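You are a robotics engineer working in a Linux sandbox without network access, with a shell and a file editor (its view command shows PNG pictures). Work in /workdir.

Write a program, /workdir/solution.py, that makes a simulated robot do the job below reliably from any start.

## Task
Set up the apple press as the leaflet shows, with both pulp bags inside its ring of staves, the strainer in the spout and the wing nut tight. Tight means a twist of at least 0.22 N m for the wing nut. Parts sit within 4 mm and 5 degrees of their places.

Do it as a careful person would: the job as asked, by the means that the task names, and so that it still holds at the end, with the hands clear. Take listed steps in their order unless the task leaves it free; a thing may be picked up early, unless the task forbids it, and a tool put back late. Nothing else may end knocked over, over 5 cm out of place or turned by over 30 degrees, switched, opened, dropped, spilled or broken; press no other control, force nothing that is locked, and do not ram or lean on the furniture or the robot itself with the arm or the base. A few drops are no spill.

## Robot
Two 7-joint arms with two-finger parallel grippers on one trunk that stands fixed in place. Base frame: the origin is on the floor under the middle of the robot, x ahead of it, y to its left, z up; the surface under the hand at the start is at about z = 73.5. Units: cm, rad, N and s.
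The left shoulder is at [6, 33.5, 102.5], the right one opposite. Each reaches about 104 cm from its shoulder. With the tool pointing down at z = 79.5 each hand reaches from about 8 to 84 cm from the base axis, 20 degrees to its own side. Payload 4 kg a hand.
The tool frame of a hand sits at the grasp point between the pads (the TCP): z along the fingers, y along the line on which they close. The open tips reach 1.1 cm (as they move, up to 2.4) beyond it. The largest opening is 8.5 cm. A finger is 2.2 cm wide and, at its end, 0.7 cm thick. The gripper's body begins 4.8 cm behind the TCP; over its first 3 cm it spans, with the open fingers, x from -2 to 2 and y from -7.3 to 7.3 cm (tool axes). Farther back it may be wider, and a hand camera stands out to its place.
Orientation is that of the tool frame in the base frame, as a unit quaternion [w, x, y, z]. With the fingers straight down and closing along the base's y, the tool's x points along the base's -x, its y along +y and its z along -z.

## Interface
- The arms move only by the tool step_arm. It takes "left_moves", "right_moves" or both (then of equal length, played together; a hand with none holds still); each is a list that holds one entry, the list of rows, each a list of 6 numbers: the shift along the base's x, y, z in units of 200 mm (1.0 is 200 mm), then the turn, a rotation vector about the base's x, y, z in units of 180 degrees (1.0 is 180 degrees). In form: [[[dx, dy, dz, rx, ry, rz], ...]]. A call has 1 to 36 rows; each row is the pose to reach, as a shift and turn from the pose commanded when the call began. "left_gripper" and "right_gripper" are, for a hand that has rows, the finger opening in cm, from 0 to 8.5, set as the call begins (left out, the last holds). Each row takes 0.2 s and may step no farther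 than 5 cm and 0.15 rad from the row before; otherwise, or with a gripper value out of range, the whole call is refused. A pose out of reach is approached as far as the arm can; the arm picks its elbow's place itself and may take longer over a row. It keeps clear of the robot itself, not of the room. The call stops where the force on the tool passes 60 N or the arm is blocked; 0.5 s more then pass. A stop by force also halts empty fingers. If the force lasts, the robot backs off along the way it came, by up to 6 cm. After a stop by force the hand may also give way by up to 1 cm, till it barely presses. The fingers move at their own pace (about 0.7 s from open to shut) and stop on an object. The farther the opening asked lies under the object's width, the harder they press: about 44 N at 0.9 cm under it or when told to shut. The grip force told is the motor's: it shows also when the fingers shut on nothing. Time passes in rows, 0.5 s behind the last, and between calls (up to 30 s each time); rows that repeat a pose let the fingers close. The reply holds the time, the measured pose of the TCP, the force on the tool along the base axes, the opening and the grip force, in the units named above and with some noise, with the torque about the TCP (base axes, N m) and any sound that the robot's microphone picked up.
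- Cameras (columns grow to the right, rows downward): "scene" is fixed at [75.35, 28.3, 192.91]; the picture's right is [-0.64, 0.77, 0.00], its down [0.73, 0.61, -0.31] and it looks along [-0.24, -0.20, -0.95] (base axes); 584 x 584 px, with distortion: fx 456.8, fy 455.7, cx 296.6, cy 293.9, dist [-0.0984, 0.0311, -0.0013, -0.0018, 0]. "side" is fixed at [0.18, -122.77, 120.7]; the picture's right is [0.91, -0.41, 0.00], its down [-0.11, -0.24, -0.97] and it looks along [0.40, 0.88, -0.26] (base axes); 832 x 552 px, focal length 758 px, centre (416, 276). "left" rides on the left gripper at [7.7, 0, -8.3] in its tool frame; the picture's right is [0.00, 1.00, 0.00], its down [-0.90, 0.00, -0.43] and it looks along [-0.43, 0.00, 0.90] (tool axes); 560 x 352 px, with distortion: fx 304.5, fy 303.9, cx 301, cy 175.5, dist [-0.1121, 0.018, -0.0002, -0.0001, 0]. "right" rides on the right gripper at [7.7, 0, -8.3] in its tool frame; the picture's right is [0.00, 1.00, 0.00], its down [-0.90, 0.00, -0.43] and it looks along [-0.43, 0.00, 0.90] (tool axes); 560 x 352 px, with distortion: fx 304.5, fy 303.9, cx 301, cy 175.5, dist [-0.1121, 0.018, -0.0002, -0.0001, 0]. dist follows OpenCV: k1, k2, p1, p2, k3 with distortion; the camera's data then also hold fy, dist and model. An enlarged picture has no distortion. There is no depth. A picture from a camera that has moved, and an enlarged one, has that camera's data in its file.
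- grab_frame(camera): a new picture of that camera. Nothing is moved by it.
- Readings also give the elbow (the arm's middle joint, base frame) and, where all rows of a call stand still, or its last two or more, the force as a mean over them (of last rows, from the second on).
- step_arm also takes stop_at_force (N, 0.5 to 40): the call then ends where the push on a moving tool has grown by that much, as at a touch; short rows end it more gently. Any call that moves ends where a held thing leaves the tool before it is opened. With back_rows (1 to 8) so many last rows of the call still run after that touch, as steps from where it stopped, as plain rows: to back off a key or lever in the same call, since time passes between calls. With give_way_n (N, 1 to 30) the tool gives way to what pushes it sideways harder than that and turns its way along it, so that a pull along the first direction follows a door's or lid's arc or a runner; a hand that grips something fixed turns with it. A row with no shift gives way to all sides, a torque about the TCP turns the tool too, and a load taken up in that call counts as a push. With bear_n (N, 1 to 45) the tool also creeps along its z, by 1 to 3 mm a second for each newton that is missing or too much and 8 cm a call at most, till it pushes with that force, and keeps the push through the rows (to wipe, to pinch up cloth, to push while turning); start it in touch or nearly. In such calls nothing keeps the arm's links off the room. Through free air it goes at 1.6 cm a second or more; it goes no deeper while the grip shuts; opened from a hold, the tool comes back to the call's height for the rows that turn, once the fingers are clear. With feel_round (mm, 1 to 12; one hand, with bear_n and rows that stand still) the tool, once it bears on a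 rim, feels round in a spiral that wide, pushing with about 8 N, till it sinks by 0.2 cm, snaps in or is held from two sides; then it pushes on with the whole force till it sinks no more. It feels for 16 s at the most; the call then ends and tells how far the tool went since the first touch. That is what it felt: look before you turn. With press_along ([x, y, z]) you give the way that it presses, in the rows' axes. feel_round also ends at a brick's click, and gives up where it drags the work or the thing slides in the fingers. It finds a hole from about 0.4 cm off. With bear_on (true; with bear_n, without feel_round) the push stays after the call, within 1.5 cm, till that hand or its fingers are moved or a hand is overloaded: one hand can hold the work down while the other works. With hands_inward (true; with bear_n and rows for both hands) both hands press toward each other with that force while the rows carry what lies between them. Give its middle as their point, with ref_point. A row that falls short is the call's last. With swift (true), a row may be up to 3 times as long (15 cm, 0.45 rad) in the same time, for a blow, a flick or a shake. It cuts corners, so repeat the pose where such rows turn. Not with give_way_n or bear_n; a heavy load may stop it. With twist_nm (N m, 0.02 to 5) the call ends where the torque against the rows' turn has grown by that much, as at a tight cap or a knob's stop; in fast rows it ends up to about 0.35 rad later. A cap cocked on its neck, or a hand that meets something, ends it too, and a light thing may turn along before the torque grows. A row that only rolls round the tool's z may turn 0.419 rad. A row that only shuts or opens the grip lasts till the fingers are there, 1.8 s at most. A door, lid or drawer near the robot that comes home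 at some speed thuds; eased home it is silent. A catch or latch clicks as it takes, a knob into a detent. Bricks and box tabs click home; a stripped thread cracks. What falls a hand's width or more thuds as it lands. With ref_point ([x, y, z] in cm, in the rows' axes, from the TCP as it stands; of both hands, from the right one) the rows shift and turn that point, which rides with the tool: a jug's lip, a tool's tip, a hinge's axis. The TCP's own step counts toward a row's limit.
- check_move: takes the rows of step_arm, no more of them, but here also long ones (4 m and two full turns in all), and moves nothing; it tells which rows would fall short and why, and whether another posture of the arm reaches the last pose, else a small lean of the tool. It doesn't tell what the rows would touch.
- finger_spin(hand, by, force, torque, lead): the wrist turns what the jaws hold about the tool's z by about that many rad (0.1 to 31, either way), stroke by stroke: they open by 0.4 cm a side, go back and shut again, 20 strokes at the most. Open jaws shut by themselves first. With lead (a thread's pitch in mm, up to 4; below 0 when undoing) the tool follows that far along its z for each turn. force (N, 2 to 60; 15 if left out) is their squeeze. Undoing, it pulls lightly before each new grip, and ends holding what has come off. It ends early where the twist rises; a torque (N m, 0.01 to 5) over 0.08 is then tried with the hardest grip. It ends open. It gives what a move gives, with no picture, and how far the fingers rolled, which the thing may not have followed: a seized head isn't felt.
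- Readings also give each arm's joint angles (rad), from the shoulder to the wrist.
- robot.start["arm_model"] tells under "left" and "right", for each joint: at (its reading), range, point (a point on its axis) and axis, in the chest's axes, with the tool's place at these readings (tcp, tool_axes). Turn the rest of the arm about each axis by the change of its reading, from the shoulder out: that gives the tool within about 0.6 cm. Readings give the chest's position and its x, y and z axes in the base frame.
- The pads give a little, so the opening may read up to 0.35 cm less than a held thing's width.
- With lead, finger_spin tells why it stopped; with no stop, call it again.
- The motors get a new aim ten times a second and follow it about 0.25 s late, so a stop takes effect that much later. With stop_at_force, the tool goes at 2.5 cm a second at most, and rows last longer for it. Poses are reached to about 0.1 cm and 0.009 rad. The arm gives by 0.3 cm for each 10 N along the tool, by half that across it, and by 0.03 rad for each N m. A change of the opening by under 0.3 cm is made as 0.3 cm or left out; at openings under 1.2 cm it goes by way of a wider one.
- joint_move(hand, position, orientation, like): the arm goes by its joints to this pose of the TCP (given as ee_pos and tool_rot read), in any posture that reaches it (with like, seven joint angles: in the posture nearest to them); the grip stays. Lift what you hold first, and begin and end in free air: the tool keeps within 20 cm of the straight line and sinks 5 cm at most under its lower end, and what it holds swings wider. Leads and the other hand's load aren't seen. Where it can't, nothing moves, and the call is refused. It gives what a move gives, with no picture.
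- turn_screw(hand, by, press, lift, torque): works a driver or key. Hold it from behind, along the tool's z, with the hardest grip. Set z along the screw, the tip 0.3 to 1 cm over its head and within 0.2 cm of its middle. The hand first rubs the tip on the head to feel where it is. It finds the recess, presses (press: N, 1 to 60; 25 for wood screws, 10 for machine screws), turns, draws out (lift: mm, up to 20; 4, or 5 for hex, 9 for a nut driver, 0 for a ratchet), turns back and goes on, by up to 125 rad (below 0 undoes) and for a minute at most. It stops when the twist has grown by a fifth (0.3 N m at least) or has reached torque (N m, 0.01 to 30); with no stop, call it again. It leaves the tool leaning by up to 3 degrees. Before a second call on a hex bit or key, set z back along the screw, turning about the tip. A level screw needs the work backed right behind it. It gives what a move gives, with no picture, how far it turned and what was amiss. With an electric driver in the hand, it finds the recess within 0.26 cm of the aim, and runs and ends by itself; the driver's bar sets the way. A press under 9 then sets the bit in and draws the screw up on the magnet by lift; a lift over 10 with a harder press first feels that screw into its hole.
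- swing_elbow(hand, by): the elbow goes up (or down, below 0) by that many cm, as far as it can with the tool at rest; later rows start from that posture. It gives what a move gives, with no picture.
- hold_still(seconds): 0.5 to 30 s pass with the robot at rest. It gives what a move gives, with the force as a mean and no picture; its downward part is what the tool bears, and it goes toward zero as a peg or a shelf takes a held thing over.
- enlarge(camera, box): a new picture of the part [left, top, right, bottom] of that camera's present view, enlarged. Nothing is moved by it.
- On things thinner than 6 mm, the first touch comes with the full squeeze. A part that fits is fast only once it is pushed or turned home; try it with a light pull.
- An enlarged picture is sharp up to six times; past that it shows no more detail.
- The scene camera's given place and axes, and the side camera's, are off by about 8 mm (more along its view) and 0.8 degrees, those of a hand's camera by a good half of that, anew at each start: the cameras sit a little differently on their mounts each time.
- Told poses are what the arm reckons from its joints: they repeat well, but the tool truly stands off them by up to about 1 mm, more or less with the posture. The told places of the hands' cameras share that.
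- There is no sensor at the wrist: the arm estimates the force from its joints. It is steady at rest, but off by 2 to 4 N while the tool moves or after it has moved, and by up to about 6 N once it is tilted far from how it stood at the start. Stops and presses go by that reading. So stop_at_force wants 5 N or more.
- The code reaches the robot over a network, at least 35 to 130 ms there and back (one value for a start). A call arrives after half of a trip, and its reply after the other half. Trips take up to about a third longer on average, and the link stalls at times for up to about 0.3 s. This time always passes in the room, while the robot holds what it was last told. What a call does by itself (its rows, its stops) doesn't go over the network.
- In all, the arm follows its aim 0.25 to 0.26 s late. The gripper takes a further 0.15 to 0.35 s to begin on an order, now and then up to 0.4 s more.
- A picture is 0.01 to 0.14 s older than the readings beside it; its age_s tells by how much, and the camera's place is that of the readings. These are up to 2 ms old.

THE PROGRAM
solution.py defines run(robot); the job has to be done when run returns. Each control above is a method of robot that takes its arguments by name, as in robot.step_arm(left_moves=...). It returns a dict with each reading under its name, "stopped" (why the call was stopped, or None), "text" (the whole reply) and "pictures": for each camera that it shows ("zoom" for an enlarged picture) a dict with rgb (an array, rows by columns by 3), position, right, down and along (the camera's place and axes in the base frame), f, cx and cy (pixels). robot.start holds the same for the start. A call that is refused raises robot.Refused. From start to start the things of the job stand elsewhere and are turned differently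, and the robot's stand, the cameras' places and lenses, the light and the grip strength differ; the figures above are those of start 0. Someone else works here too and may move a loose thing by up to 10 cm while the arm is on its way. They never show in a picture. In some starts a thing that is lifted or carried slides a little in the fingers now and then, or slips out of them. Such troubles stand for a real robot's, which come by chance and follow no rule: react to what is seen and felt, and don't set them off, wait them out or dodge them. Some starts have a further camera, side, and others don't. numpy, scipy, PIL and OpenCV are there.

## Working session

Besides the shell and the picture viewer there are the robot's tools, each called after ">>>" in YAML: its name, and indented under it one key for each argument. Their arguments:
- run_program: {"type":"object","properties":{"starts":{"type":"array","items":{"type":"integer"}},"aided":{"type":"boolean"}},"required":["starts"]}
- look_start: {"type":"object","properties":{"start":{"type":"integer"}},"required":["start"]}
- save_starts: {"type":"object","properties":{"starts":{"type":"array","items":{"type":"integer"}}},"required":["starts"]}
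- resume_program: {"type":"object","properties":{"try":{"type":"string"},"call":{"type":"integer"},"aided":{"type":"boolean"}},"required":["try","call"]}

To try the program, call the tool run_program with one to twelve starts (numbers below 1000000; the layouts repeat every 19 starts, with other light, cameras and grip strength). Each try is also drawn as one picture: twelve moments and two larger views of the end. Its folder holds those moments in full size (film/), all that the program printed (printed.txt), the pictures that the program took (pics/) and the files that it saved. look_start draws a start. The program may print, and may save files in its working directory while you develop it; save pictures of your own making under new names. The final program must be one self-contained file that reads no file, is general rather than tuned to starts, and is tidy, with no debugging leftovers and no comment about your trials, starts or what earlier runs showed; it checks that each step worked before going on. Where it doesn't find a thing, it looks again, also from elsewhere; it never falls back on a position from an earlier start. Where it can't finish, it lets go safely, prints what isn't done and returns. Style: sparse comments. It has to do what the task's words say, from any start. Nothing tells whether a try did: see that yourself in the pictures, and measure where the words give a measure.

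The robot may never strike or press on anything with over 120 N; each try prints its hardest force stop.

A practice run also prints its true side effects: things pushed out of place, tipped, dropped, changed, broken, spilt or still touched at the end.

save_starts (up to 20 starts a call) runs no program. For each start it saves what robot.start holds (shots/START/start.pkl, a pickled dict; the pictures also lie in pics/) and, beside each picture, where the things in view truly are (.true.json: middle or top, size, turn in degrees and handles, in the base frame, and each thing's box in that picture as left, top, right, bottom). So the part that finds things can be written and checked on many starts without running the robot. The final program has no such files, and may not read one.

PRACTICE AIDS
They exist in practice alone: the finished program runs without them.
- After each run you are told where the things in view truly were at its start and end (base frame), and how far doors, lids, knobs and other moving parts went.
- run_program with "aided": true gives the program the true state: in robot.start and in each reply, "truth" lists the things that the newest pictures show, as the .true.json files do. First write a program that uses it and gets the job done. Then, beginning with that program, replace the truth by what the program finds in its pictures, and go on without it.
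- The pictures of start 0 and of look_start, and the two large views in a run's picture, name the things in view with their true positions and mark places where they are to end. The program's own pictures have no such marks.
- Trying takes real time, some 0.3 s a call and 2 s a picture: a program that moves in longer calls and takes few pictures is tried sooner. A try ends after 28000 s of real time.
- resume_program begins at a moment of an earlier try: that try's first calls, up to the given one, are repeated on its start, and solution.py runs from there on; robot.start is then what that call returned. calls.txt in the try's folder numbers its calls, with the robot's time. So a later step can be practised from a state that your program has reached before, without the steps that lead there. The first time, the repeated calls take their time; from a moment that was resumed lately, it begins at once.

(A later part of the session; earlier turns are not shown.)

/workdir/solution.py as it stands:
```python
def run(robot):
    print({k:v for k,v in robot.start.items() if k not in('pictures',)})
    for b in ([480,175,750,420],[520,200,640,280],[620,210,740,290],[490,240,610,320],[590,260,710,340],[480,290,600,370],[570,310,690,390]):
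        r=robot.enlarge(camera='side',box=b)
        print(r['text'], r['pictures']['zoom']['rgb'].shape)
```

View /workdir/runs/002_start0/pics/001_zoom.png

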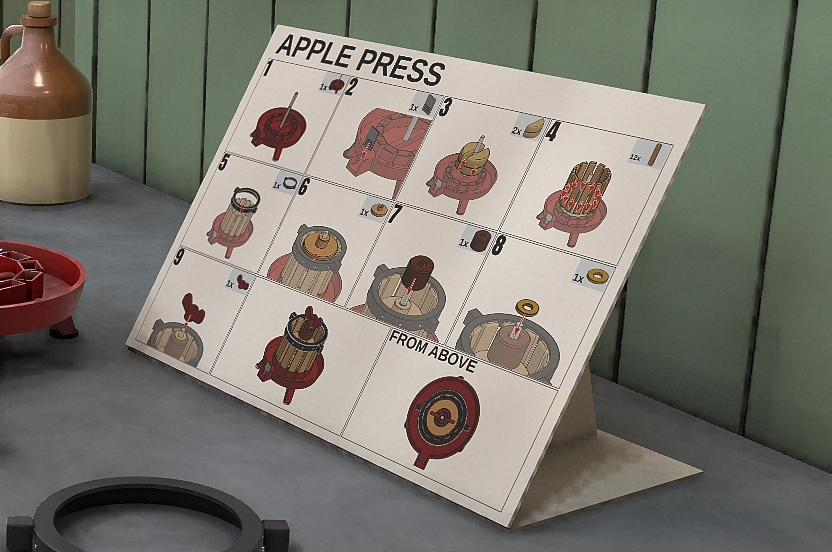

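View /workdir/runs/002_start0/pics/002_zoom.png

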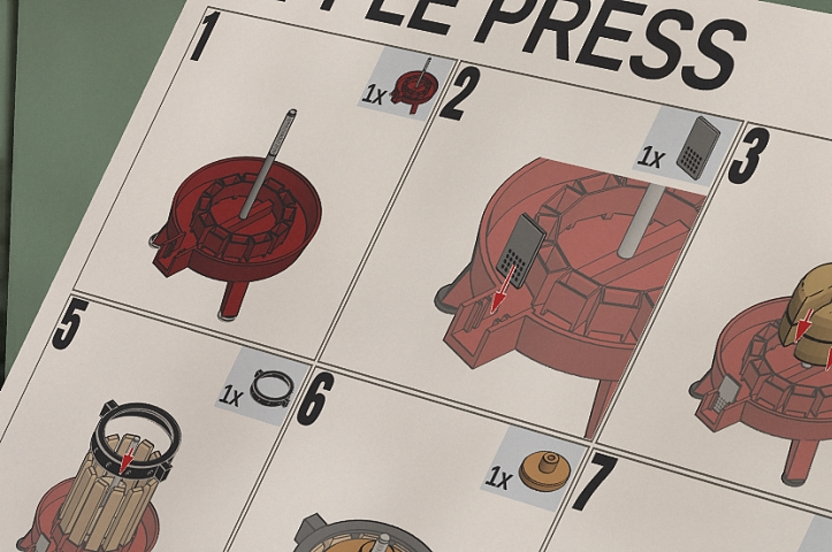

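View /workdir/runs/002_start0/film.png

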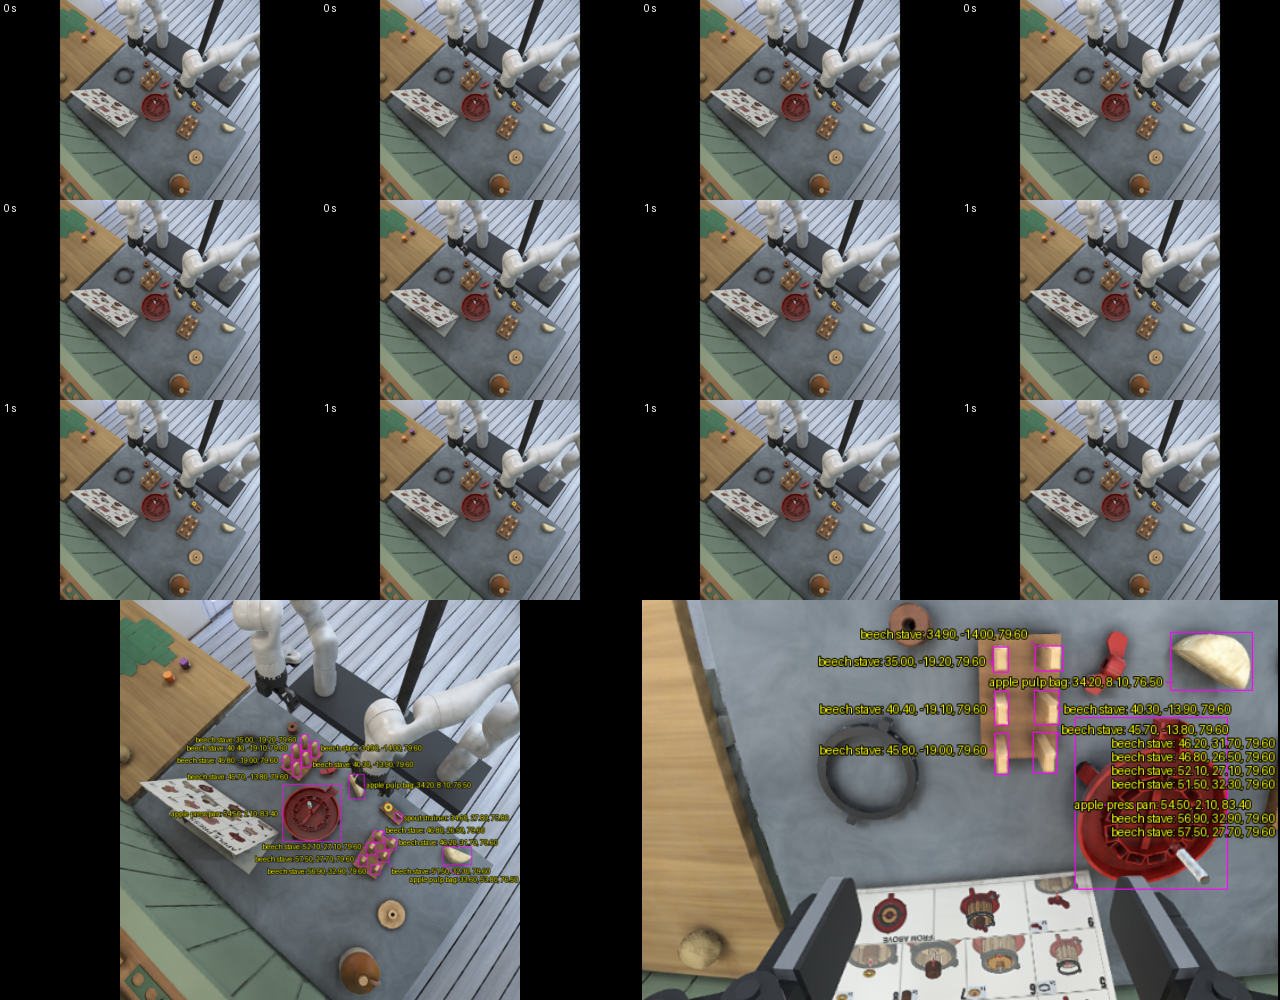

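View /workdir/runs/002_start0/pics/003_zoom.png

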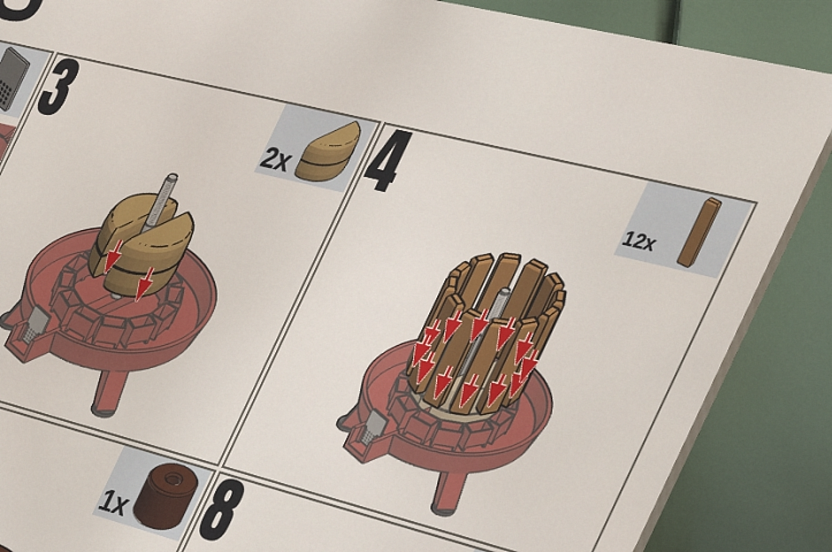

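View /workdir/runs/002_start0/pics/004_zoom.png

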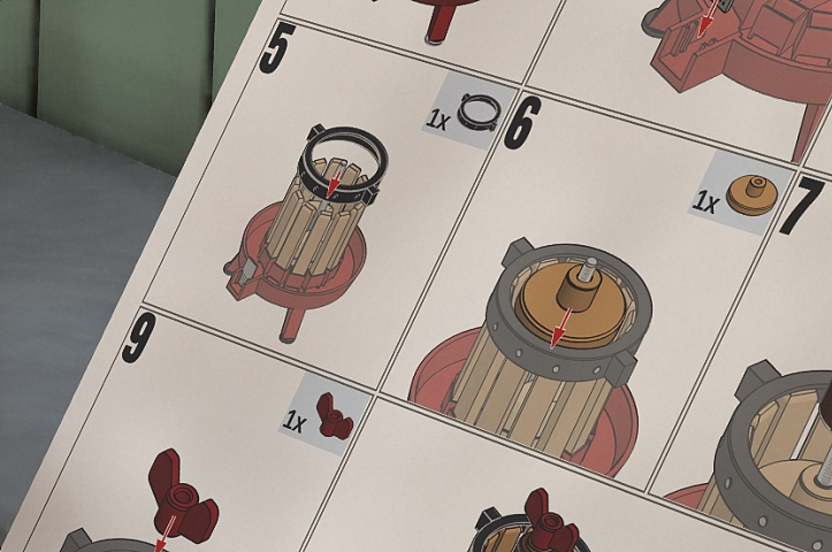

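View /workdir/runs/002_start0/pics/005_zoom.png

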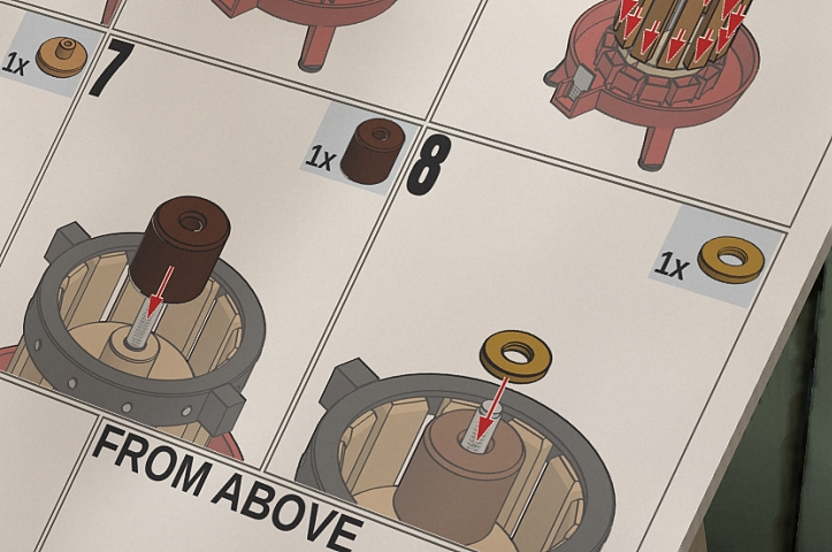

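View /workdir/runs/002_start0/pics/006_zoom.png

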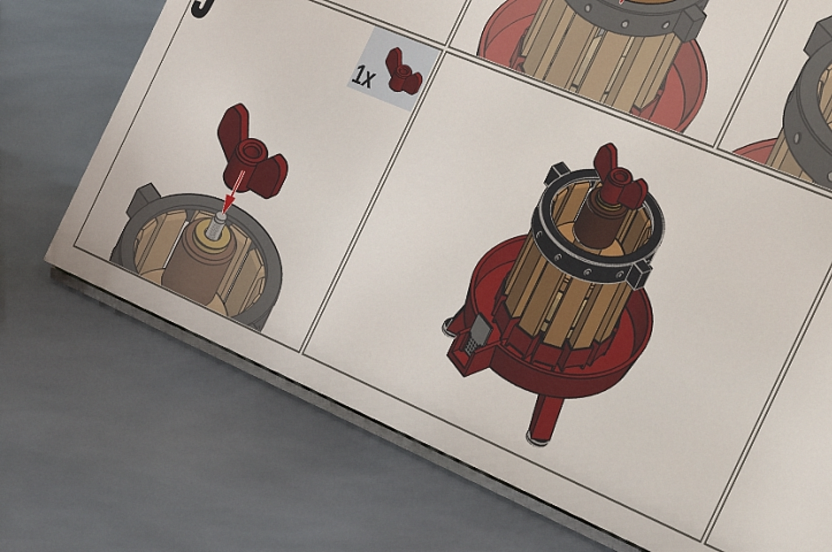

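View /workdir/runs/002_start0/pics/007_zoom.png

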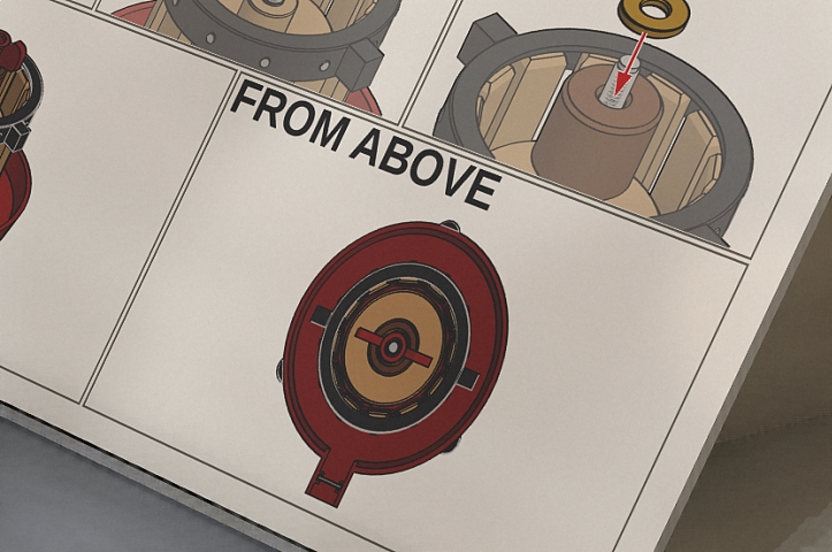

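```bash
cd /workdir; mkdir -p w; cat > w/mont.py <<'E'
import pickle,numpy as np,cv2,json
ims=[]
for s in range(19):
    d=pickle.load(open(f'shots/{s}/start.pkl','rb'))
    p=d['pictures']
    print(s,list(p),d['left_ee_pos'],d['right_ee_pos'],d['chest position'],p['scene']['rgb'].shape,p['scene']['position'],p['left']['rgb'].shape,p['left']['f'], p.get('side',{}).get('position'))
    im=cv2.resize(p['scene']['rgb'],(584,584))
    cv2.putText(im,str(s),(10,30),0,1,(255,0,0),2)
    ims.append(im[:,:,::-1])
ims.append(np.zeros_like(ims[0]));
for k in range(3):
    t=ims[k*6:k*6+6]
    cv2.imwrite(f'w/m{k}.png',np.vstack([np.hstack(t[:3]),np.hstack(t[3:])]))
print(d.keys()); print({k:v for k,v in p['left'].items() if k!='rgb'})
for s in range(19):
    T={}
    for c in ['scene','left','right','side']:
        try: j=json.load(open(f'shots/{s}/pics/000_{c}.true.json'))
        except: continue
        for t in j['things']: T[(t['name'],tuple(t['centre']))]=t
    st=[t for t in T.values() if t['name']=='beech stave']
    print(s,len(st),set((tuple(t['size']),t['yaw'],t['centre'][2]) for t in st))
    for t in T.values():
        if t['name']!='beech stave': print('    ',t['name'],t['centre'],t['size'],t['yaw'],t['foot_top_z'])
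E
python3 w/mont.py
```

```text
0 ['scene', 'right', 'left', 'side'] [43.41, 15.21, 108.04] [40.98, -20.9, 112.89] [0.01, -0.0, 102.49] (584, 584, 3) [ 75.35  28.3  192.91] (352, 560, 3) 304.5 [   0.18 -122.77  120.7 ]
1 ['scene', 'right', 'left', 'side'] [44.57, 11.25, 110.96] [34.73, -14.46, 116.65] [-0.01, -0.02, 102.48] (584, 584, 3) [ 45.08  18.63 194.38] (352, 560, 3) 304.5 [  7.8   92.34 122.56]
2 ['scene', 'right', 'left', 'side'] [35.93, 11.26, 116.66] [38.14, -25.78, 112.08] [0.01, -0.01, 102.47] (584, 584, 3) [ 11.87  34.12 221.38] (352, 560, 3) 304.5 [ 29.42  92.4  132.02]
3 ['scene', 'right', 'left', 'side'] [43.83, 13.86, 107.2] [47.91, -25.74, 106.4] [0.01, -0.01, 102.48] (584, 584, 3) [ 66.56  39.81 194.29] (352, 560, 3) 304.5 [ -8.41 127.38 138.74]
4 ['scene', 'right', 'left', 'side'] [42.02, 18.64, 109.38] [41.77, -19.27, 108.37] [-0.01, -0.01, 102.48] (584, 584, 3) [ 83.06  -1.84 192.91] (352, 560, 3) 304.5 [-12.78  89.47 132.99]
5 ['scene', 'right', 'left', 'side'] [47.65, 26.17, 107.37] [44.75, -10.67, 112.21] [-0.01, -0.02, 102.47] (584, 584, 3) [ 61.22  39.64 196.75] (352, 560, 3) 304.5 [ 15.14 -72.91 136.  ]
6 ['scene', 'right', 'left', 'side'] [36.02, 10.9, 116.85] [46.57, -35.66, 111.21] [0.01, -0.0, 102.47] (584, 584, 3) [ 14.88 -20.42 191.86] (352, 560, 3) 304.5 [  11.03 -129.44  117.23]
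7 ['scene', 'right', 'left', 'side'] [36.52, 9.07, 115.29] [39.52, -23.57, 114.44] [-0.01, -0.01, 102.49] (584, 584, 3) [ 48.31   3.42 197.18] (352, 560, 3) 304.5 [  8.83 -77.05 122.51]
8 ['scene', 'right', 'left', 'side'] [44.46, 11.91, 107.92] [41.77, -34.87, 113.28] [0.0, -0.01, 102.48] (584, 584, 3) [  8.63  -3.65 188.7 ] (352, 560, 3) 304.5 [ -2.82  82.33 114.32]
9 ['scene', 'right', 'left', 'side'] [44.3, 12.17, 113.21] [45.63, -38.62, 110.82] [-0.01, 0.01, 102.45] (584, 584, 3) [ 35.77 -13.23 192.9 ] (352, 560, 3) 304.5 [ 18.37 -87.8  131.16]
10 ['scene', 'right', 'left', 'side'] [44.14, 12.64, 112.67] [41.8, -19.18, 112.63] [0.01, 0.01, 102.48] (584, 584, 3) [ 52.34  45.44 192.19] (352, 560, 3) 304.5 [-10.07 132.39 119.88]
11 ['scene', 'right', 'left', 'side'] [33.05, 55.18, 116.44] [40.45, -21.92, 109.87] [-0.01, 0.01, 102.48] (584, 584, 3) [ 21.14  13.69 197.34] (352, 560, 3) 304.5 [ 15.78 137.25 147.9 ]
12 ['scene', 'right', 'left', 'side'] [37.14, 6.32, 114.6] [45.24, -30.06, 107.59] [-0.0, 0.0, 102.48] (584, 584, 3) [ 24.48  14.19 194.21] (352, 560, 3) 304.5 [ -2.03  82.89 125.57]
13 ['scene', 'right', 'left', 'side'] [40.71, 21.33, 115.01] [42.21, -18.2, 115.23] [0.0, 0.01, 102.49] (584, 584, 3) [ 49.53  25.47 195.22] (352, 560, 3) 304.5 [ -2.09 119.17 151.11]
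14 ['scene', 'right', 'left', 'side'] [42.08, 18.35, 113.47] [44.01, -13.3, 113.44] [0.02, 0.02, 102.49] (584, 584, 3) [ 72.76  46.22 189.28] (352, 560, 3) 304.5 [ -2.19  98.16 136.09]
15 ['scene', 'right', 'left', 'side'] [45.93, 29.16, 109.72] [43.15, -15.92, 107.11] [-0.0, -0.01, 102.49] (584, 584, 3) [ 60.03   4.54 194.9 ] (352, 560, 3) 304.5 [ 10.96 -67.76 117.38]
16 ['scene', 'right', 'left', 'side'] [39.75, 23.25, 112.26] [42.15, -18.23, 109.18] [0.0, 0.0, 102.48] (584, 584, 3) [ 33.     8.3  194.12] (352, 560, 3) 304.5 [-11.52  82.31 123.11]
17 ['scene', 'right', 'left', 'side'] [39.71, 23.05, 114.27] [42.58, -17.37, 114.98] [0.0, 0.01, 102.46] (584, 584, 3) [ 11.25  40.15 222.22] (352, 560, 3) 304.5 [ 17.55 -72.07 121.94]
18 ['scene', 'right', 'left', 'side'] [45.67, 5.47, 116.96] [40.19, -22.31, 110.39] [-0.0, -0.0, 102.49] (584, 584, 3) [ 69.19  35.2  190.26] (352, 560, 3) 304.5 [  -0.36 -118.57  141.55]
dict_keys(['stopped', 'text', 'time_s', 'left_ee_pos', 'left_tool_rot', 'left_force', 'left_torque', 'left_finger_gap', 'left_grip_force', 'left_joint angles', 'left_elbow', 'right_ee_pos', 'right_tool_rot', 'right_force', 'right_torque', 'right_finger_gap', 'right_grip_force', 'right_joint angles', 'right_elbow', 'chest position', 'chest axes', 'pictures', 'arm_model'])
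{'position': array([ 38.01,   5.34, 125.25]), 'right': array([-0.0015,  1.    , -0.0019]), 'down': array([0.9018, 0.0022, 0.4323]), 'along': array([ 0.4323, -0.0011, -0.9018]), 'f': 304.5, 'cx': 301.0, 'cy': 175.5, 'fy': 303.9, 'dist': array([-1.121e-01,  1.800e-02, -2.000e-04, -1.000e-04,  0.000e+00]), 'model': 'radial', 'age_s': 0.037}
0 12 {((2.2, 1.2, 11.0), 1.0, 79.6), ((2.2, 1.2, 11.0), 6.0, 79.6)}
     apple press pan [54.5, 2.1, 83.4] [21.0, 24.8, 19.7] -90.0 [73.5, 93.2]
     apple pulp bag [34.2, 8.1, 76.5] [4.1, 9.7, 6.0] 154.0 [73.5, 79.5]
     apple pulp bag [33.6, 53.8, 76.5] [4.1, 9.7, 6.0] 16.0 [73.5, 79.5]
     spout strainer [34.6, 27.8, 75.8] [2.6, 0.3, 3.8] -95.0 [73.9, 77.7]
1 12 {((2.2, 1.2, 11.0), -10.0, 79.6), ((2.2, 1.2, 11.0), -5.0, 79.6)}
     apple press pan [55.6, 8.3, 83.4] [21.0, 24.8, 19.7] -89.0 [73.5, 93.2]
     apple pulp bag [74.3, 44.7, 76.5] [4.1, 9.7, 6.0] 99.0 [73.5, 79.5]
     apple pulp bag [77.5, 31.7, 76.5] [4.1, 9.7, 6.0] 54.0 [73.5, 79.5]
     spout strainer [37.0, 34.1, 75.8] [2.6, 0.3, 3.8] -78.0 [73.9, 77.7]
2 12 {((2.2, 1.2, 11.0), 2.0, 79.6), ((2.2, 1.2, 11.0), -1.0, 79.6)}
     apple press pan [53.0, 4.7, 83.4] [21.0, 24.8, 19.7] -97.0 [73.5, 93.2]
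     apple pulp bag [30.9, 35.7, 76.5] [4.1, 9.7, 6.0] -60.0 [73.5, 79.5]
     apple pulp bag [44.6, 45.8, 76.5] [4.1, 9.7, 6.0] 163.0 [73.5, 79.5]
     spout strainer [41.1, 28.3, 75.8] [2.6, 0.3, 3.8] -93.0 [73.9, 77.7]
3 12 {((2.2, 1.2, 11.0), 12.0, 79.6), ((2.2, 1.2, 11.0), 7.0, 79.6)}
     apple press pan [55.5, 10.6, 83.4] [21.0, 24.8, 19.7] -94.0 [73.5, 93.2]
     apple pulp bag [65.9, 44.7, 76.5] [4.1, 9.7, 6.0] 102.0 [73.5, 79.5]
     apple pulp bag [54.3, 46.6, 76.5] [4.1, 9.7, 6.0] -47.0 [73.5, 79.5]
     spout strainer [43.1, 36.0, 75.8] [2.6, 0.3, 3.8] -128.0 [73.9, 77.7]
4 12 {((2.2, 1.2, 11.0), 21.0, 79.6), ((2.2, 1.2, 11.0), -1.0, 79.6)}
     apple press pan [50.0, 12.5, 83.4] [21.0, 24.8, 19.7] -91.0 [73.5, 93.2]
     apple pulp bag [35.8, 51.4, 76.5] [4.1, 9.7, 6.0] 0.0 [73.5, 79.5]
     apple pulp bag [41.0, 63.9, 76.5] [4.1, 9.7, 6.0] 38.0 [73.5, 79.5]
     spout strainer [42.7, 34.4, 75.8] [2.6, 0.3, 3.8] -100.0 [73.9, 77.7]
5 12 {((2.2, 1.2, 11.0), 4.0, 79.6), ((2.2, 1.2, 11.0), -5.0, 79.6)}
     apple press pan [45.6, 14.6, 83.4] [21.0, 24.8, 19.7] -176.0 [73.5, 93.2]
     apple pulp bag [27.4, 46.0, 76.5] [4.1, 9.7, 6.0] -92.0 [73.5, 79.5]
     apple pulp bag [35.6, 67.0, 76.5] [4.1, 9.7, 6.0] 75.0 [73.5, 79.5]
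     spout strainer [29.1, 30.9, 75.8] [2.6, 0.3, 3.8] -99.0 [73.9, 77.7]
6 12 {((2.2, 1.2, 11.0), 7.0, 79.6), ((2.2, 1.2, 11.0), -11.0, 79.6)}
     apple press pan [52.3, 3.2, 83.4] [21.0, 24.8, 19.7] -83.0 [73.5, 93.2]
     apple pulp bag [28.4, 5.1, 76.5] [4.1, 9.7, 6.0] 126.0 [73.5, 79.5]
     apple pulp bag [34.7, 40.2, 76.5] [4.1, 9.7, 6.0] 25.0 [73.5, 79.5]
     spout strainer [36.5, 29.6, 75.8] [2.6, 0.3, 3.8] -97.0 [73.9, 77.7]
7 12 {((2.2, 1.2, 11.0), -2.0, 79.6), ((2.2, 1.2, 11.0), -21.0, 79.6)}
     apple press pan [67.5, 2.8, 83.4] [21.0, 24.8, 19.7] -95.0 [73.5, 93.2]
     apple pulp bag [51.0, 37.1, 76.5] [4.1, 9.7, 6.0] 95.0 [73.5, 79.5]
     apple pulp bag [56.8, 50.6, 76.5] [4.1, 9.7, 6.0] -44.0 [73.5, 79.5]
     spout strainer [49.9, 21.2, 75.8] [2.6, 0.3, 3.8] -96.0 [73.9, 77.7]
8 12 {((2.2, 1.2, 11.0), 8.0, 79.6), ((2.2, 1.2, 11.0), -5.0, 79.6)}
     apple press pan [54.7, 4.0, 83.4] [21.0, 24.8, 19.7] -94.0 [73.5, 93.2]
     apple pulp bag [75.5, 32.0, 76.5] [4.1, 9.7, 6.0] 71.0 [73.5, 79.5]
     apple pulp bag [40.1, 45.5, 76.5] [4.1, 9.7, 6.0] -20.0 [73.5, 79.5]
     spout strainer [33.3, 21.7, 75.8] [2.6, 0.3, 3.8] -96.0 [73.9, 77.7]
9 12 {((2.2, 1.2, 11.0), -31.0, 79.6), ((2.2, 1.2, 11.0), -30.0, 79.6)}
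     apple press pan [60.9, -0.5, 83.4] [21.0, 24.8, 19.7] -82.0 [73.5, 93.2]
     apple pulp bag [44.7, 31.5, 76.5] [4.1, 9.7, 6.0] 57.0 [73.5, 79.5]
     apple pulp bag [52.9, 42.9, 76.5] [4.1, 9.7, 6.0] -174.0 [73.5, 79.5]
     spout strainer [41.9, 16.4, 75.8] [2.6, 0.3, 3.8] -98.0 [73.9, 77.7]
10 12 {((2.2, 1.2, 11.0), 2.0, 79.6), ((2.2, 1.2, 11.0), -1.0, 79.6)}
     apple press pan [51.0, 9.9, 83.4] [21.0, 24.8, 19.7] -96.0 [73.5, 93.2]
     apple pulp bag [34.4, 46.6, 76.5] [4.1, 9.7, 6.0] -125.0 [73.5, 79.5]
     apple pulp bag [40.0, 58.5, 76.5] [4.1, 9.7, 6.0] -162.0 [73.5, 79.5]
     spout strainer [35.7, 35.5, 75.8] [2.6, 0.3, 3.8] -85.0 [73.9, 77.7]
11 12 {((2.2, 1.2, 11.0), -10.0, 79.6), ((2.2, 1.2, 11.0), -19.0, 79.6)}
     apple press pan [63.1, 8.7, 83.4] [21.0, 24.8, 19.7] 92.0 [73.5, 93.2]
     apple pulp bag [76.3, 49.8, 76.5] [4.1, 9.7, 6.0] 163.0 [73.5, 79.5]
     apple pulp bag [55.1, 44.7, 76.5] [4.1, 9.7, 6.0] -8.0 [73.5, 79.5]
     spout strainer [46.2, 28.6, 75.8] [2.6, 0.3, 3.8] -93.0 [73.9, 77.7]
12 12 {((2.2, 1.2, 11.0), 3.0, 79.6), ((2.2, 1.2, 11.0), -11.0, 79.6)}
     apple press pan [55.9, -0.7, 83.4] [21.0, 24.8, 19.7] -82.0 [73.5, 93.2]
     apple pulp bag [42.0, 32.4, 76.5] [4.1, 9.7, 6.0] -152.0 [73.5, 79.5]
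     apple pulp bag [39.9, 51.1, 76.5] [4.1, 9.7, 6.0] 66.0 [73.5, 79.5]
     spout strainer [39.2, 22.3, 75.8] [2.6, 0.3, 3.8] -92.0 [73.9, 77.7]
13 12 {((2.2, 1.2, 11.0), -18.0, 79.6), ((2.2, 1.2, 11.0), 11.0, 79.6)}
     apple press pan [64.4, 13.7, 83.4] [21.0, 24.8, 19.7] -92.0 [73.5, 93.2]
     apple pulp bag [44.5, 45.7, 76.5] [4.1, 9.7, 6.0] -31.0 [73.5, 79.5]
     apple pulp bag [45.7, 58.8, 76.5] [4.1, 9.7, 6.0] -105.0 [73.5, 79.5]
     spout strainer [43.2, 30.6, 75.8] [2.6, 0.3, 3.8] -116.0 [73.9, 77.7]
14 12 {((2.2, 1.2, 11.0), 4.0, 79.6), ((2.2, 1.2, 11.0), 0.0, 79.6)}
     apple press pan [49.6, 13.1, 83.4] [21.0, 24.8, 19.7] -97.0 [73.5, 93.2]
     apple pulp bag [33.8, 48.4, 76.5] [4.1, 9.7, 6.0] -33.0 [73.5, 79.5]
     apple pulp bag [49.6, 47.5, 76.5] [4.1, 9.7, 6.0] 75.0 [73.5, 79.5]
     spout strainer [33.0, 34.5, 75.8] [2.6, 0.3, 3.8] -93.0 [73.9, 77.7]
15 12 {((2.2, 1.2, 11.0), 31.0, 79.6), ((2.2, 1.2, 11.0), -1.0, 79.6)}
     apple press pan [63.2, 16.7, 83.4] [21.0, 24.8, 19.7] -96.0 [73.5, 93.2]
     apple pulp bag [46.4, 51.9, 76.5] [4.1, 9.7, 6.0] -156.0 [73.5, 79.5]
     apple pulp bag [54.9, 62.2, 76.5] [4.1, 9.7, 6.0] -180.0 [73.5, 79.5]
     spout strainer [43.5, 38.8, 75.8] [2.6, 0.3, 3.8] -79.0 [73.9, 77.7]
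16 12 {((2.2, 1.2, 11.0), -4.0, 79.6), ((2.2, 1.2, 11.0), -8.0, 79.6)}
     apple press pan [65.0, 12.9, 83.4] [21.0, 24.8, 19.7] -85.0 [73.5, 93.2]
     apple pulp bag [57.1, 56.9, 76.5] [4.1, 9.7, 6.0] 71.0 [73.5, 79.5]
     apple pulp bag [42.0, 49.3, 76.5] [4.1, 9.7, 6.0] 131.0 [73.5, 79.5]
     spout strainer [51.4, 36.6, 75.8] [2.6, 0.3, 3.8] -90.0 [73.9, 77.7]
17 12 {((2.2, 1.2, 11.0), -7.0, 79.6), ((2.2, 1.2, 11.0), 15.0, 79.6)}
     apple press pan [60.6, 16.3, 83.4] [21.0, 24.8, 19.7] 89.0 [73.5, 93.2]
     apple pulp bag [49.7, 49.3, 76.5] [4.1, 9.7, 6.0] 107.0 [73.5, 79.5]
     apple pulp bag [45.9, 63.4, 76.5] [4.1, 9.7, 6.0] 63.0 [73.5, 79.5]
     spout strainer [42.5, 32.1, 75.8] [2.6, 0.3, 3.8] -93.0 [73.9, 77.7]
18 12 {((2.2, 1.2, 11.0), -6.0, 79.6), ((2.2, 1.2, 11.0), 5.0, 79.6)}
     apple press pan [64.3, 1.6, 83.4] [21.0, 24.8, 19.7] -89.0 [73.5, 93.2]
     apple pulp bag [51.0, 36.7, 76.5] [4.1, 9.7, 6.0] -177.0 [73.5, 79.5]
     apple pulp bag [53.3, 49.5, 76.5] [4.1, 9.7, 6.0] -110.0 [73.5, 79.5]
     spout strainer [51.7, 21.9, 75.8] [2.6, 0.3, 3.8] -89.0 [73.9, 77.7]
```

View /workdir/w/m0.png

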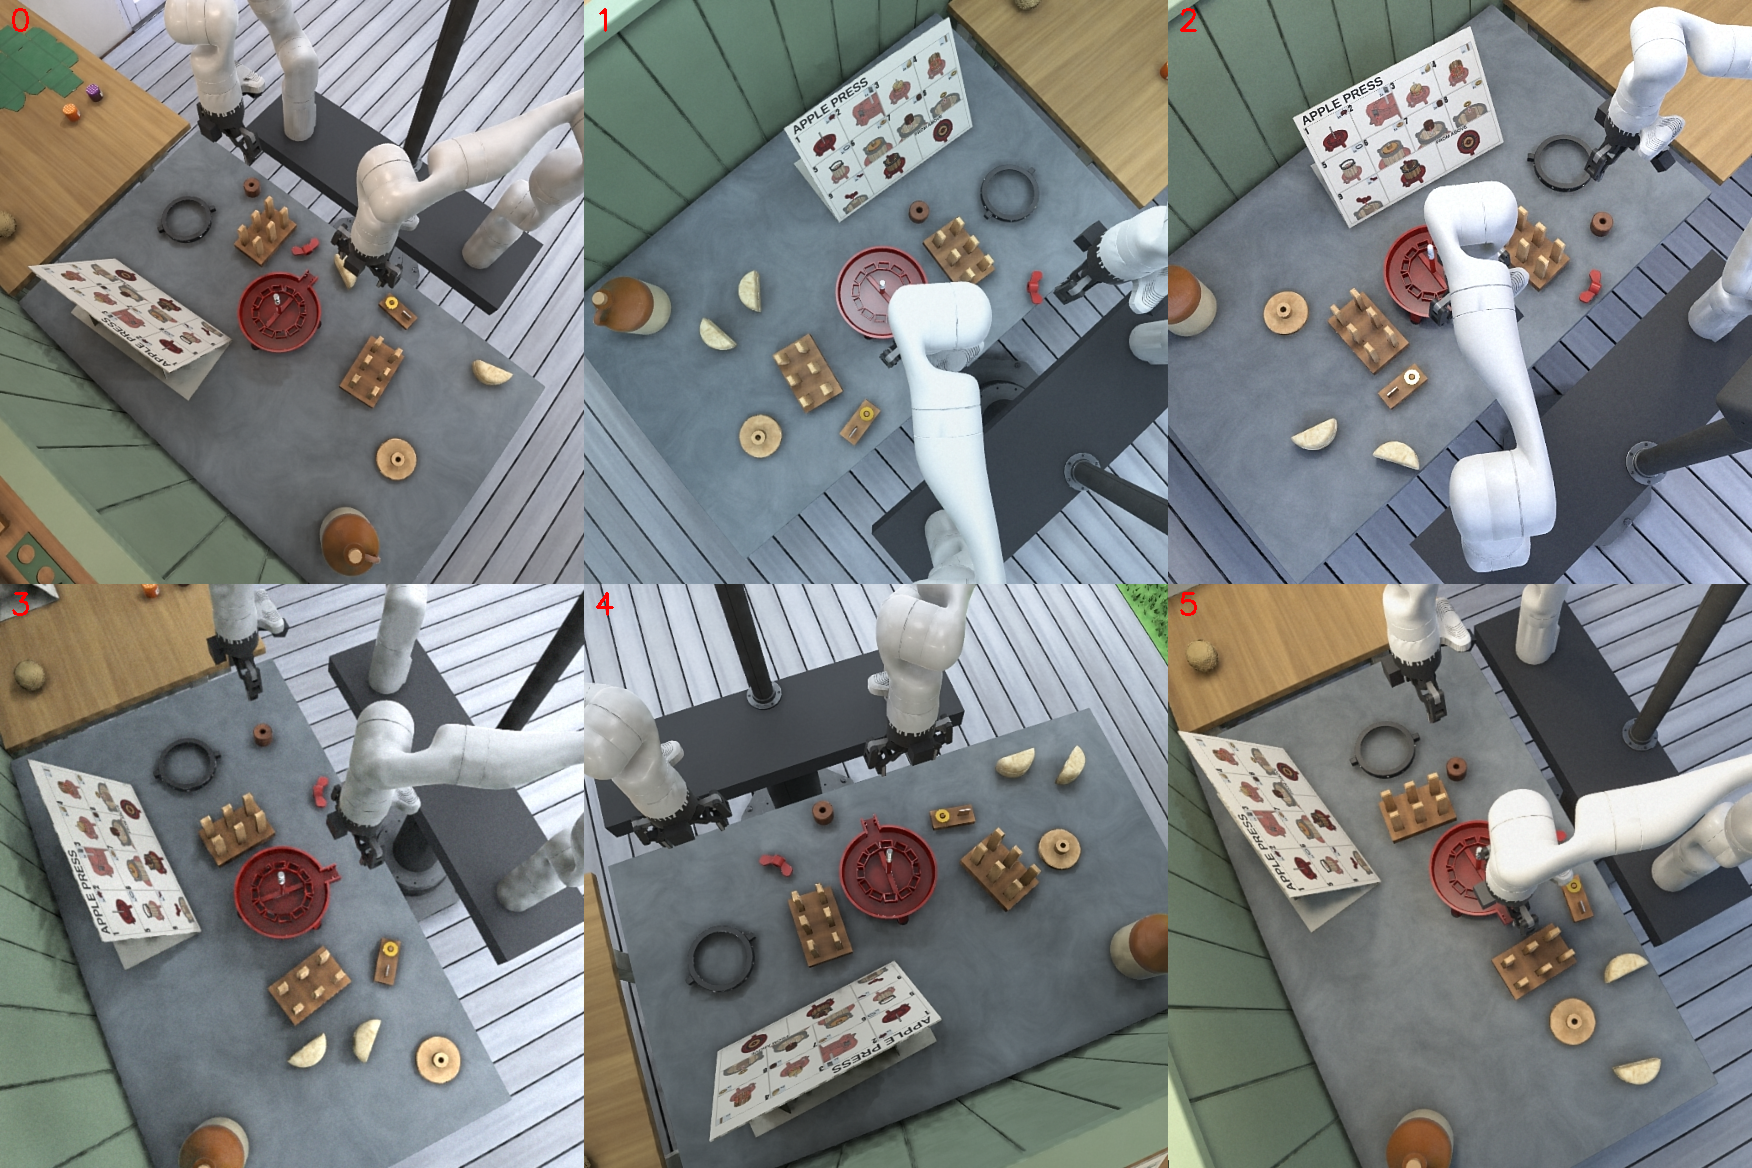

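View /workdir/w/m1.png

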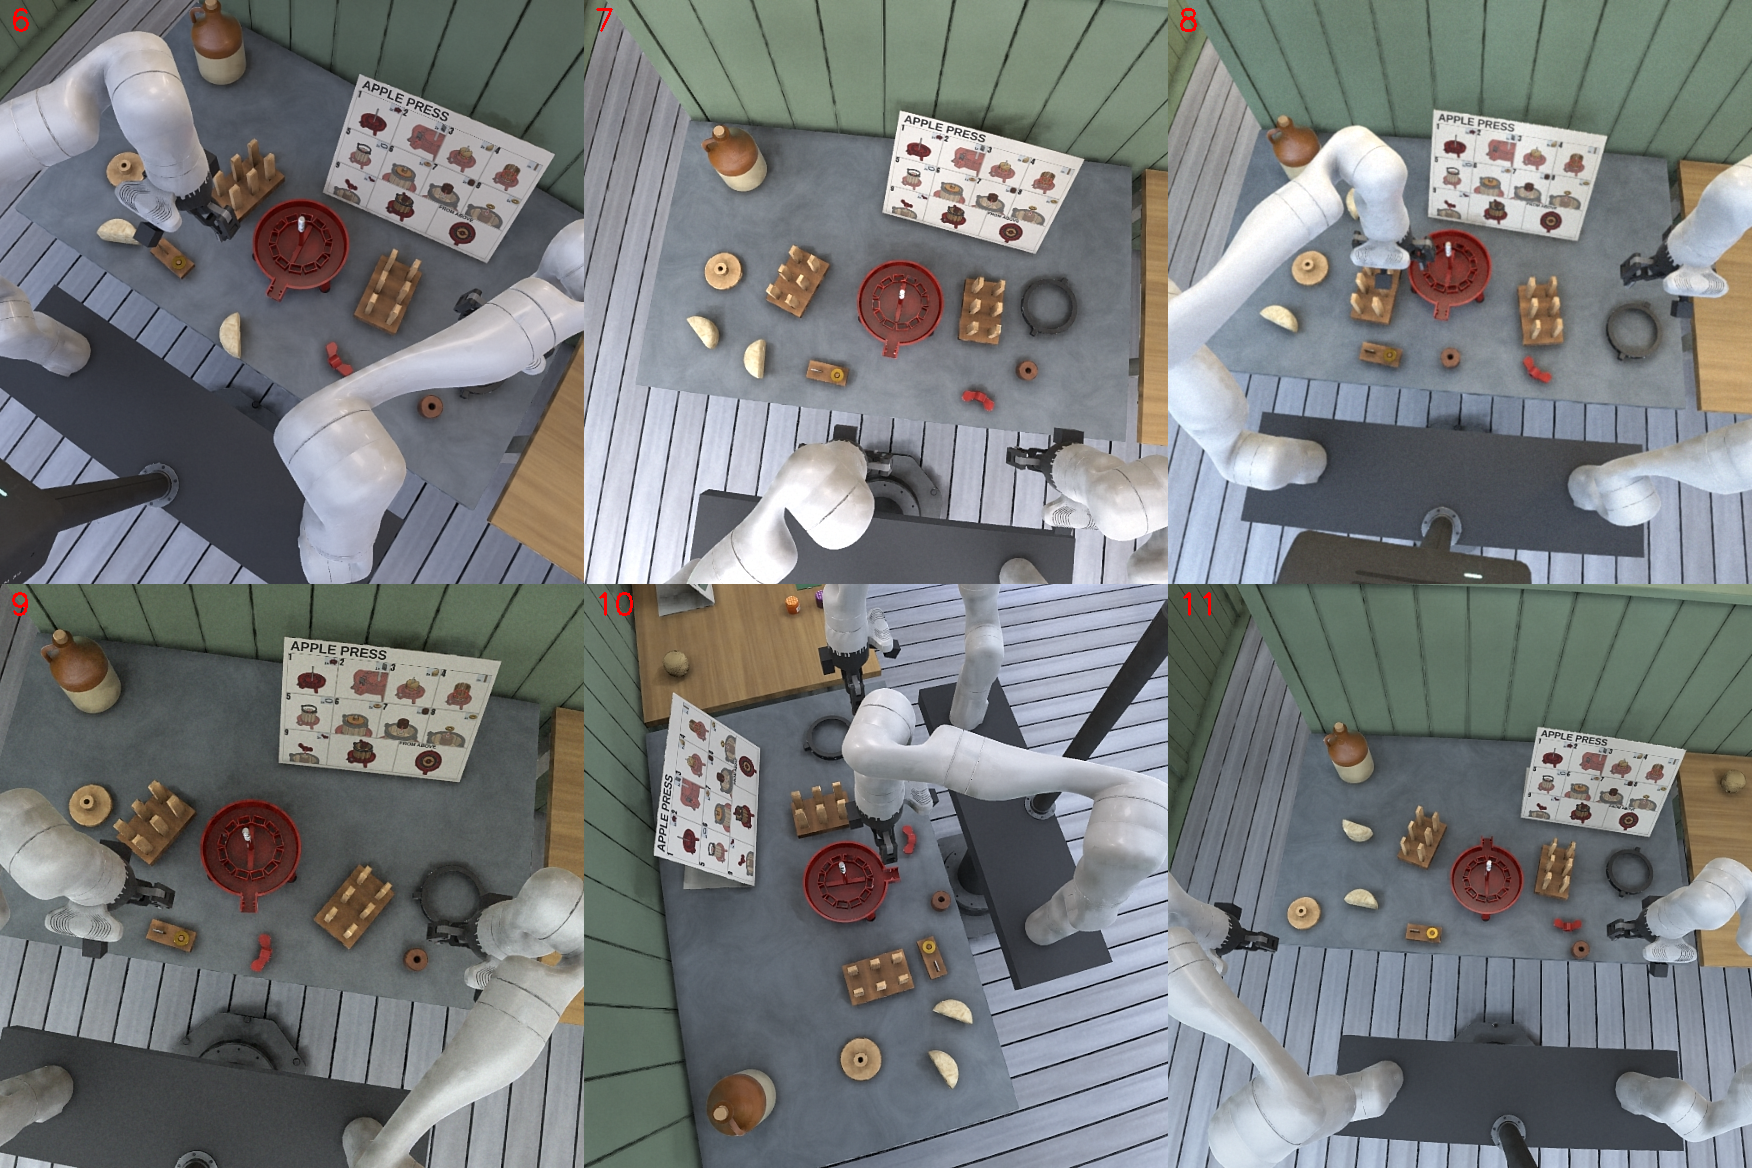

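View /workdir/w/m2.png

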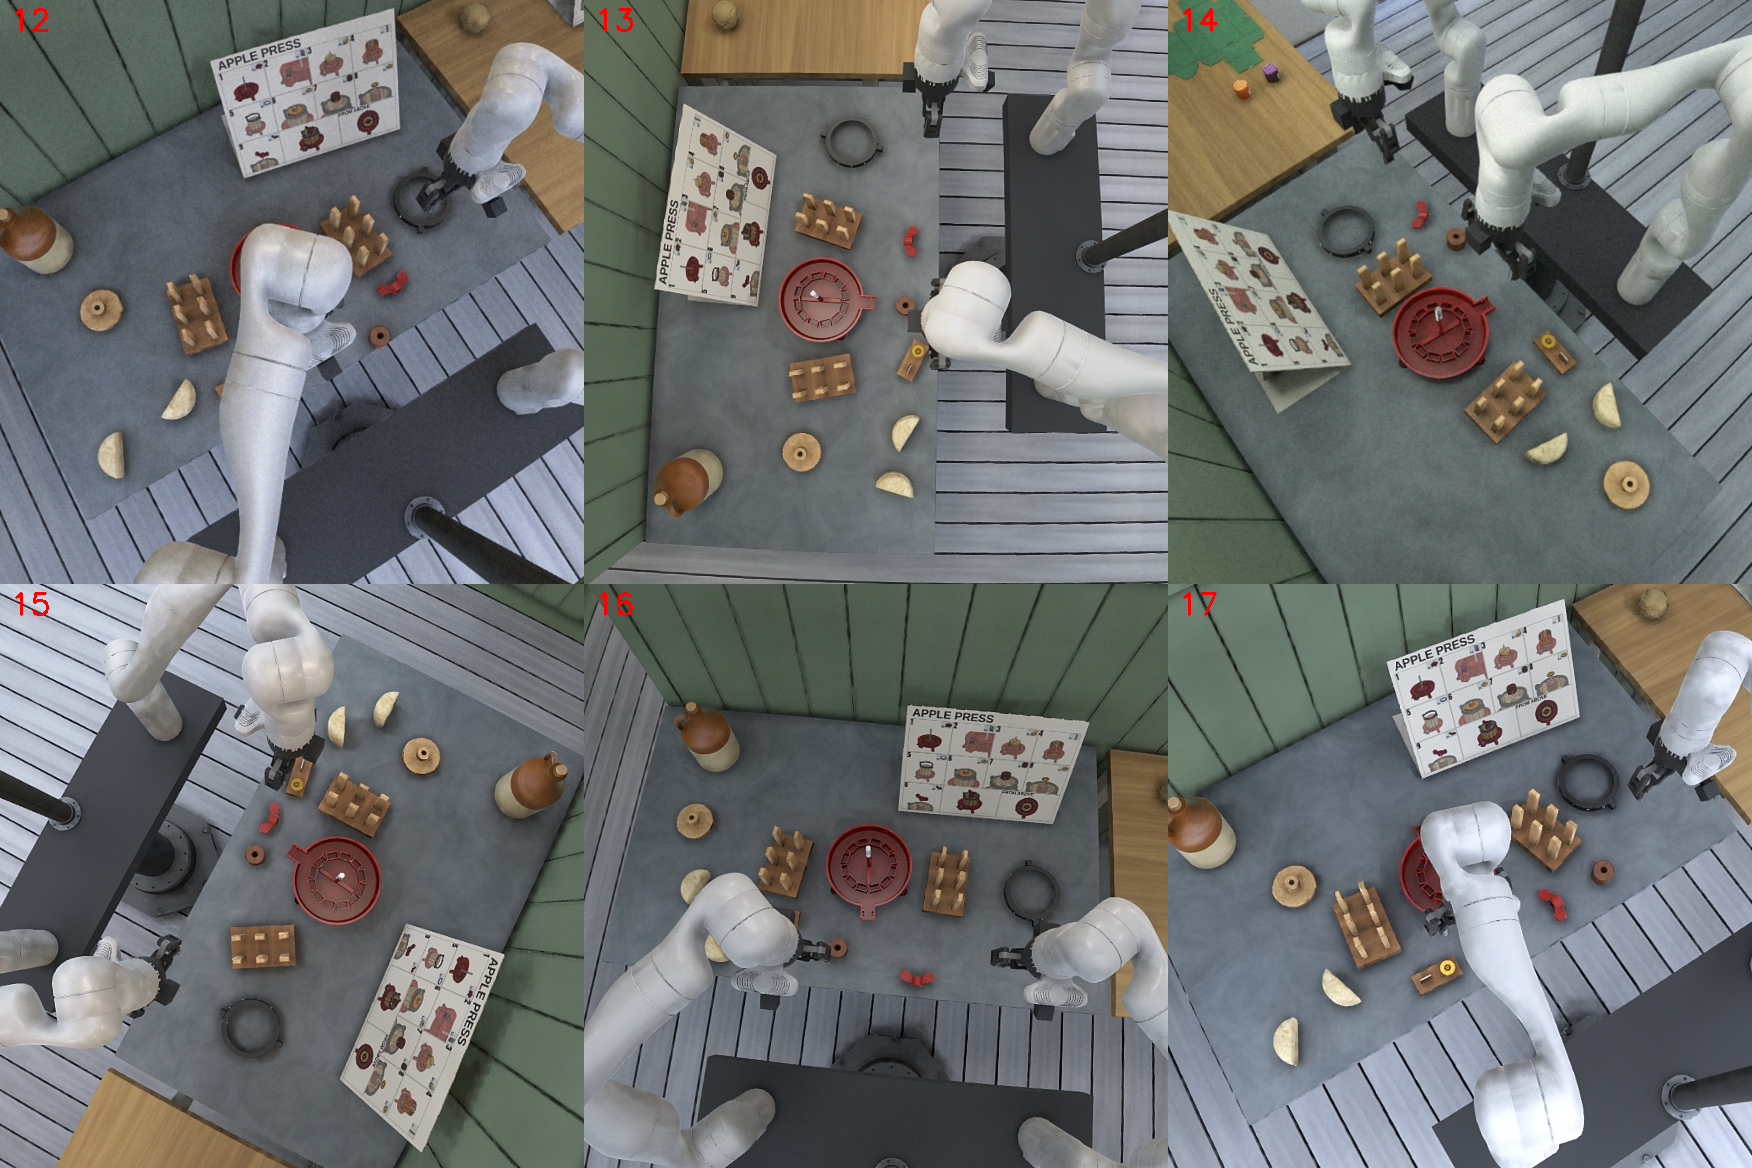

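```bash
cd /workdir; cat > w/base0.py <<'E'
import numpy as np, cv2, pickle
from scipy.spatial.transform import Rotation as Rot
def quat_R(q): return Rot.from_quat([q[1],q[2],q[3],q[0]]).as_matrix()
def Rz(a): return Rot.from_euler('z',a).as_matrix()
def Ry(a): return Rot.from_euler('y',a).as_matrix()
DOWN=np.diag([-1.,1,-1])
def down(yaw,pitch=0.): return Rz(yaw)@Ry(pitch)@DOWN
class Arm:
    def __init__(s,robot,side):
        s.robot,s.side=robot,side; s.read(robot.start); s.cp,s.cR=s.p.copy(),s.R.copy()
    def read(s,r):
        s.last=r; s.p=np.array(r[s.side+'_ee_pos']); s.R=quat_R(r[s.side+'_tool_rot']); s.q=r[s.side+'_joint angles']
    def move(s,p,R=None,grip=None,step=3.,hold=2,**kw):
        p=np.array(p,float); R=s.cR if R is None else R
        d=p-s.cp; w=Rot.from_matrix(R@s.cR.T).as_rotvec()
        n=int(max(1,np.ceil(np.linalg.norm(d)/step),np.ceil(np.linalg.norm(w)/0.13)))
        if n+hold>36:
            s.move(s.cp+d/2,Rot.from_rotvec(w/2).as_matrix()@s.cR,grip,step,0); return s.move(p,R,grip,step,hold)
        rows=[list(np.r_[d*k/n/20,w*k/n/np.pi]) for k in list(range(1,n+1))+[n]*hold]
        a={s.side+'_moves':[rows]}
        if grip is not None: a[s.side+'_gripper']=grip
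        r=s.robot.step_arm(**a,**kw); s.read(r); s.cp,s.cR=p,R
        if r['stopped']: print('STOP',r['stopped']); s.cp,s.cR=s.p.copy(),s.R.copy()
        return r
    def look(s,target,dist,yaw,tilt):
        R=down(yaw,np.radians(25.5)-tilt)
        al=R@np.array([-.431,0,.9023]); c=np.array(target)-dist*al
        return s.move(c-R@np.array([7.7,0,-8.3]),R)
E
cat > w/bp.py <<'E'
import pickle,numpy as np,cv2,sys
d=pickle.load(open('shots/0/start.pkl','rb'))['pictures']['scene']
K=np.array([[d['f'],0,d['cx']],[0,d['fy'],d['cy']],[0,0,1]])
def bp(u,v,z):
    x=cv2.undistortPoints(np.array([[[u,v]]],float),K,d['dist'])[0,0]
    r=d['right']*x[0]+d['down']*x[1]+d['along']; return (d['position']+r*(z-d['position'][2])/r[2]).round(1)
for n,a in dict(hoop=(186,219,75),block=(252,186,77),nut=(306,247,75),washer=(391,302,76),plate=(396,458,75),pan=(278,311,79),str=(406,316,76)).items(): print(n,bp(*a))
E
python3 w/bp.py
```

```text
hoop [ 48.2 -35.9  75. ]
block [ 28.6 -27.4  77. ]
nut [33.  -3.5 75. ]
washer [31.1 24.6 76. ]
plate [62.6 49.7 75. ]
pan [53.1  3.5 79. ]
str [31.7 30.1 76. ]
```

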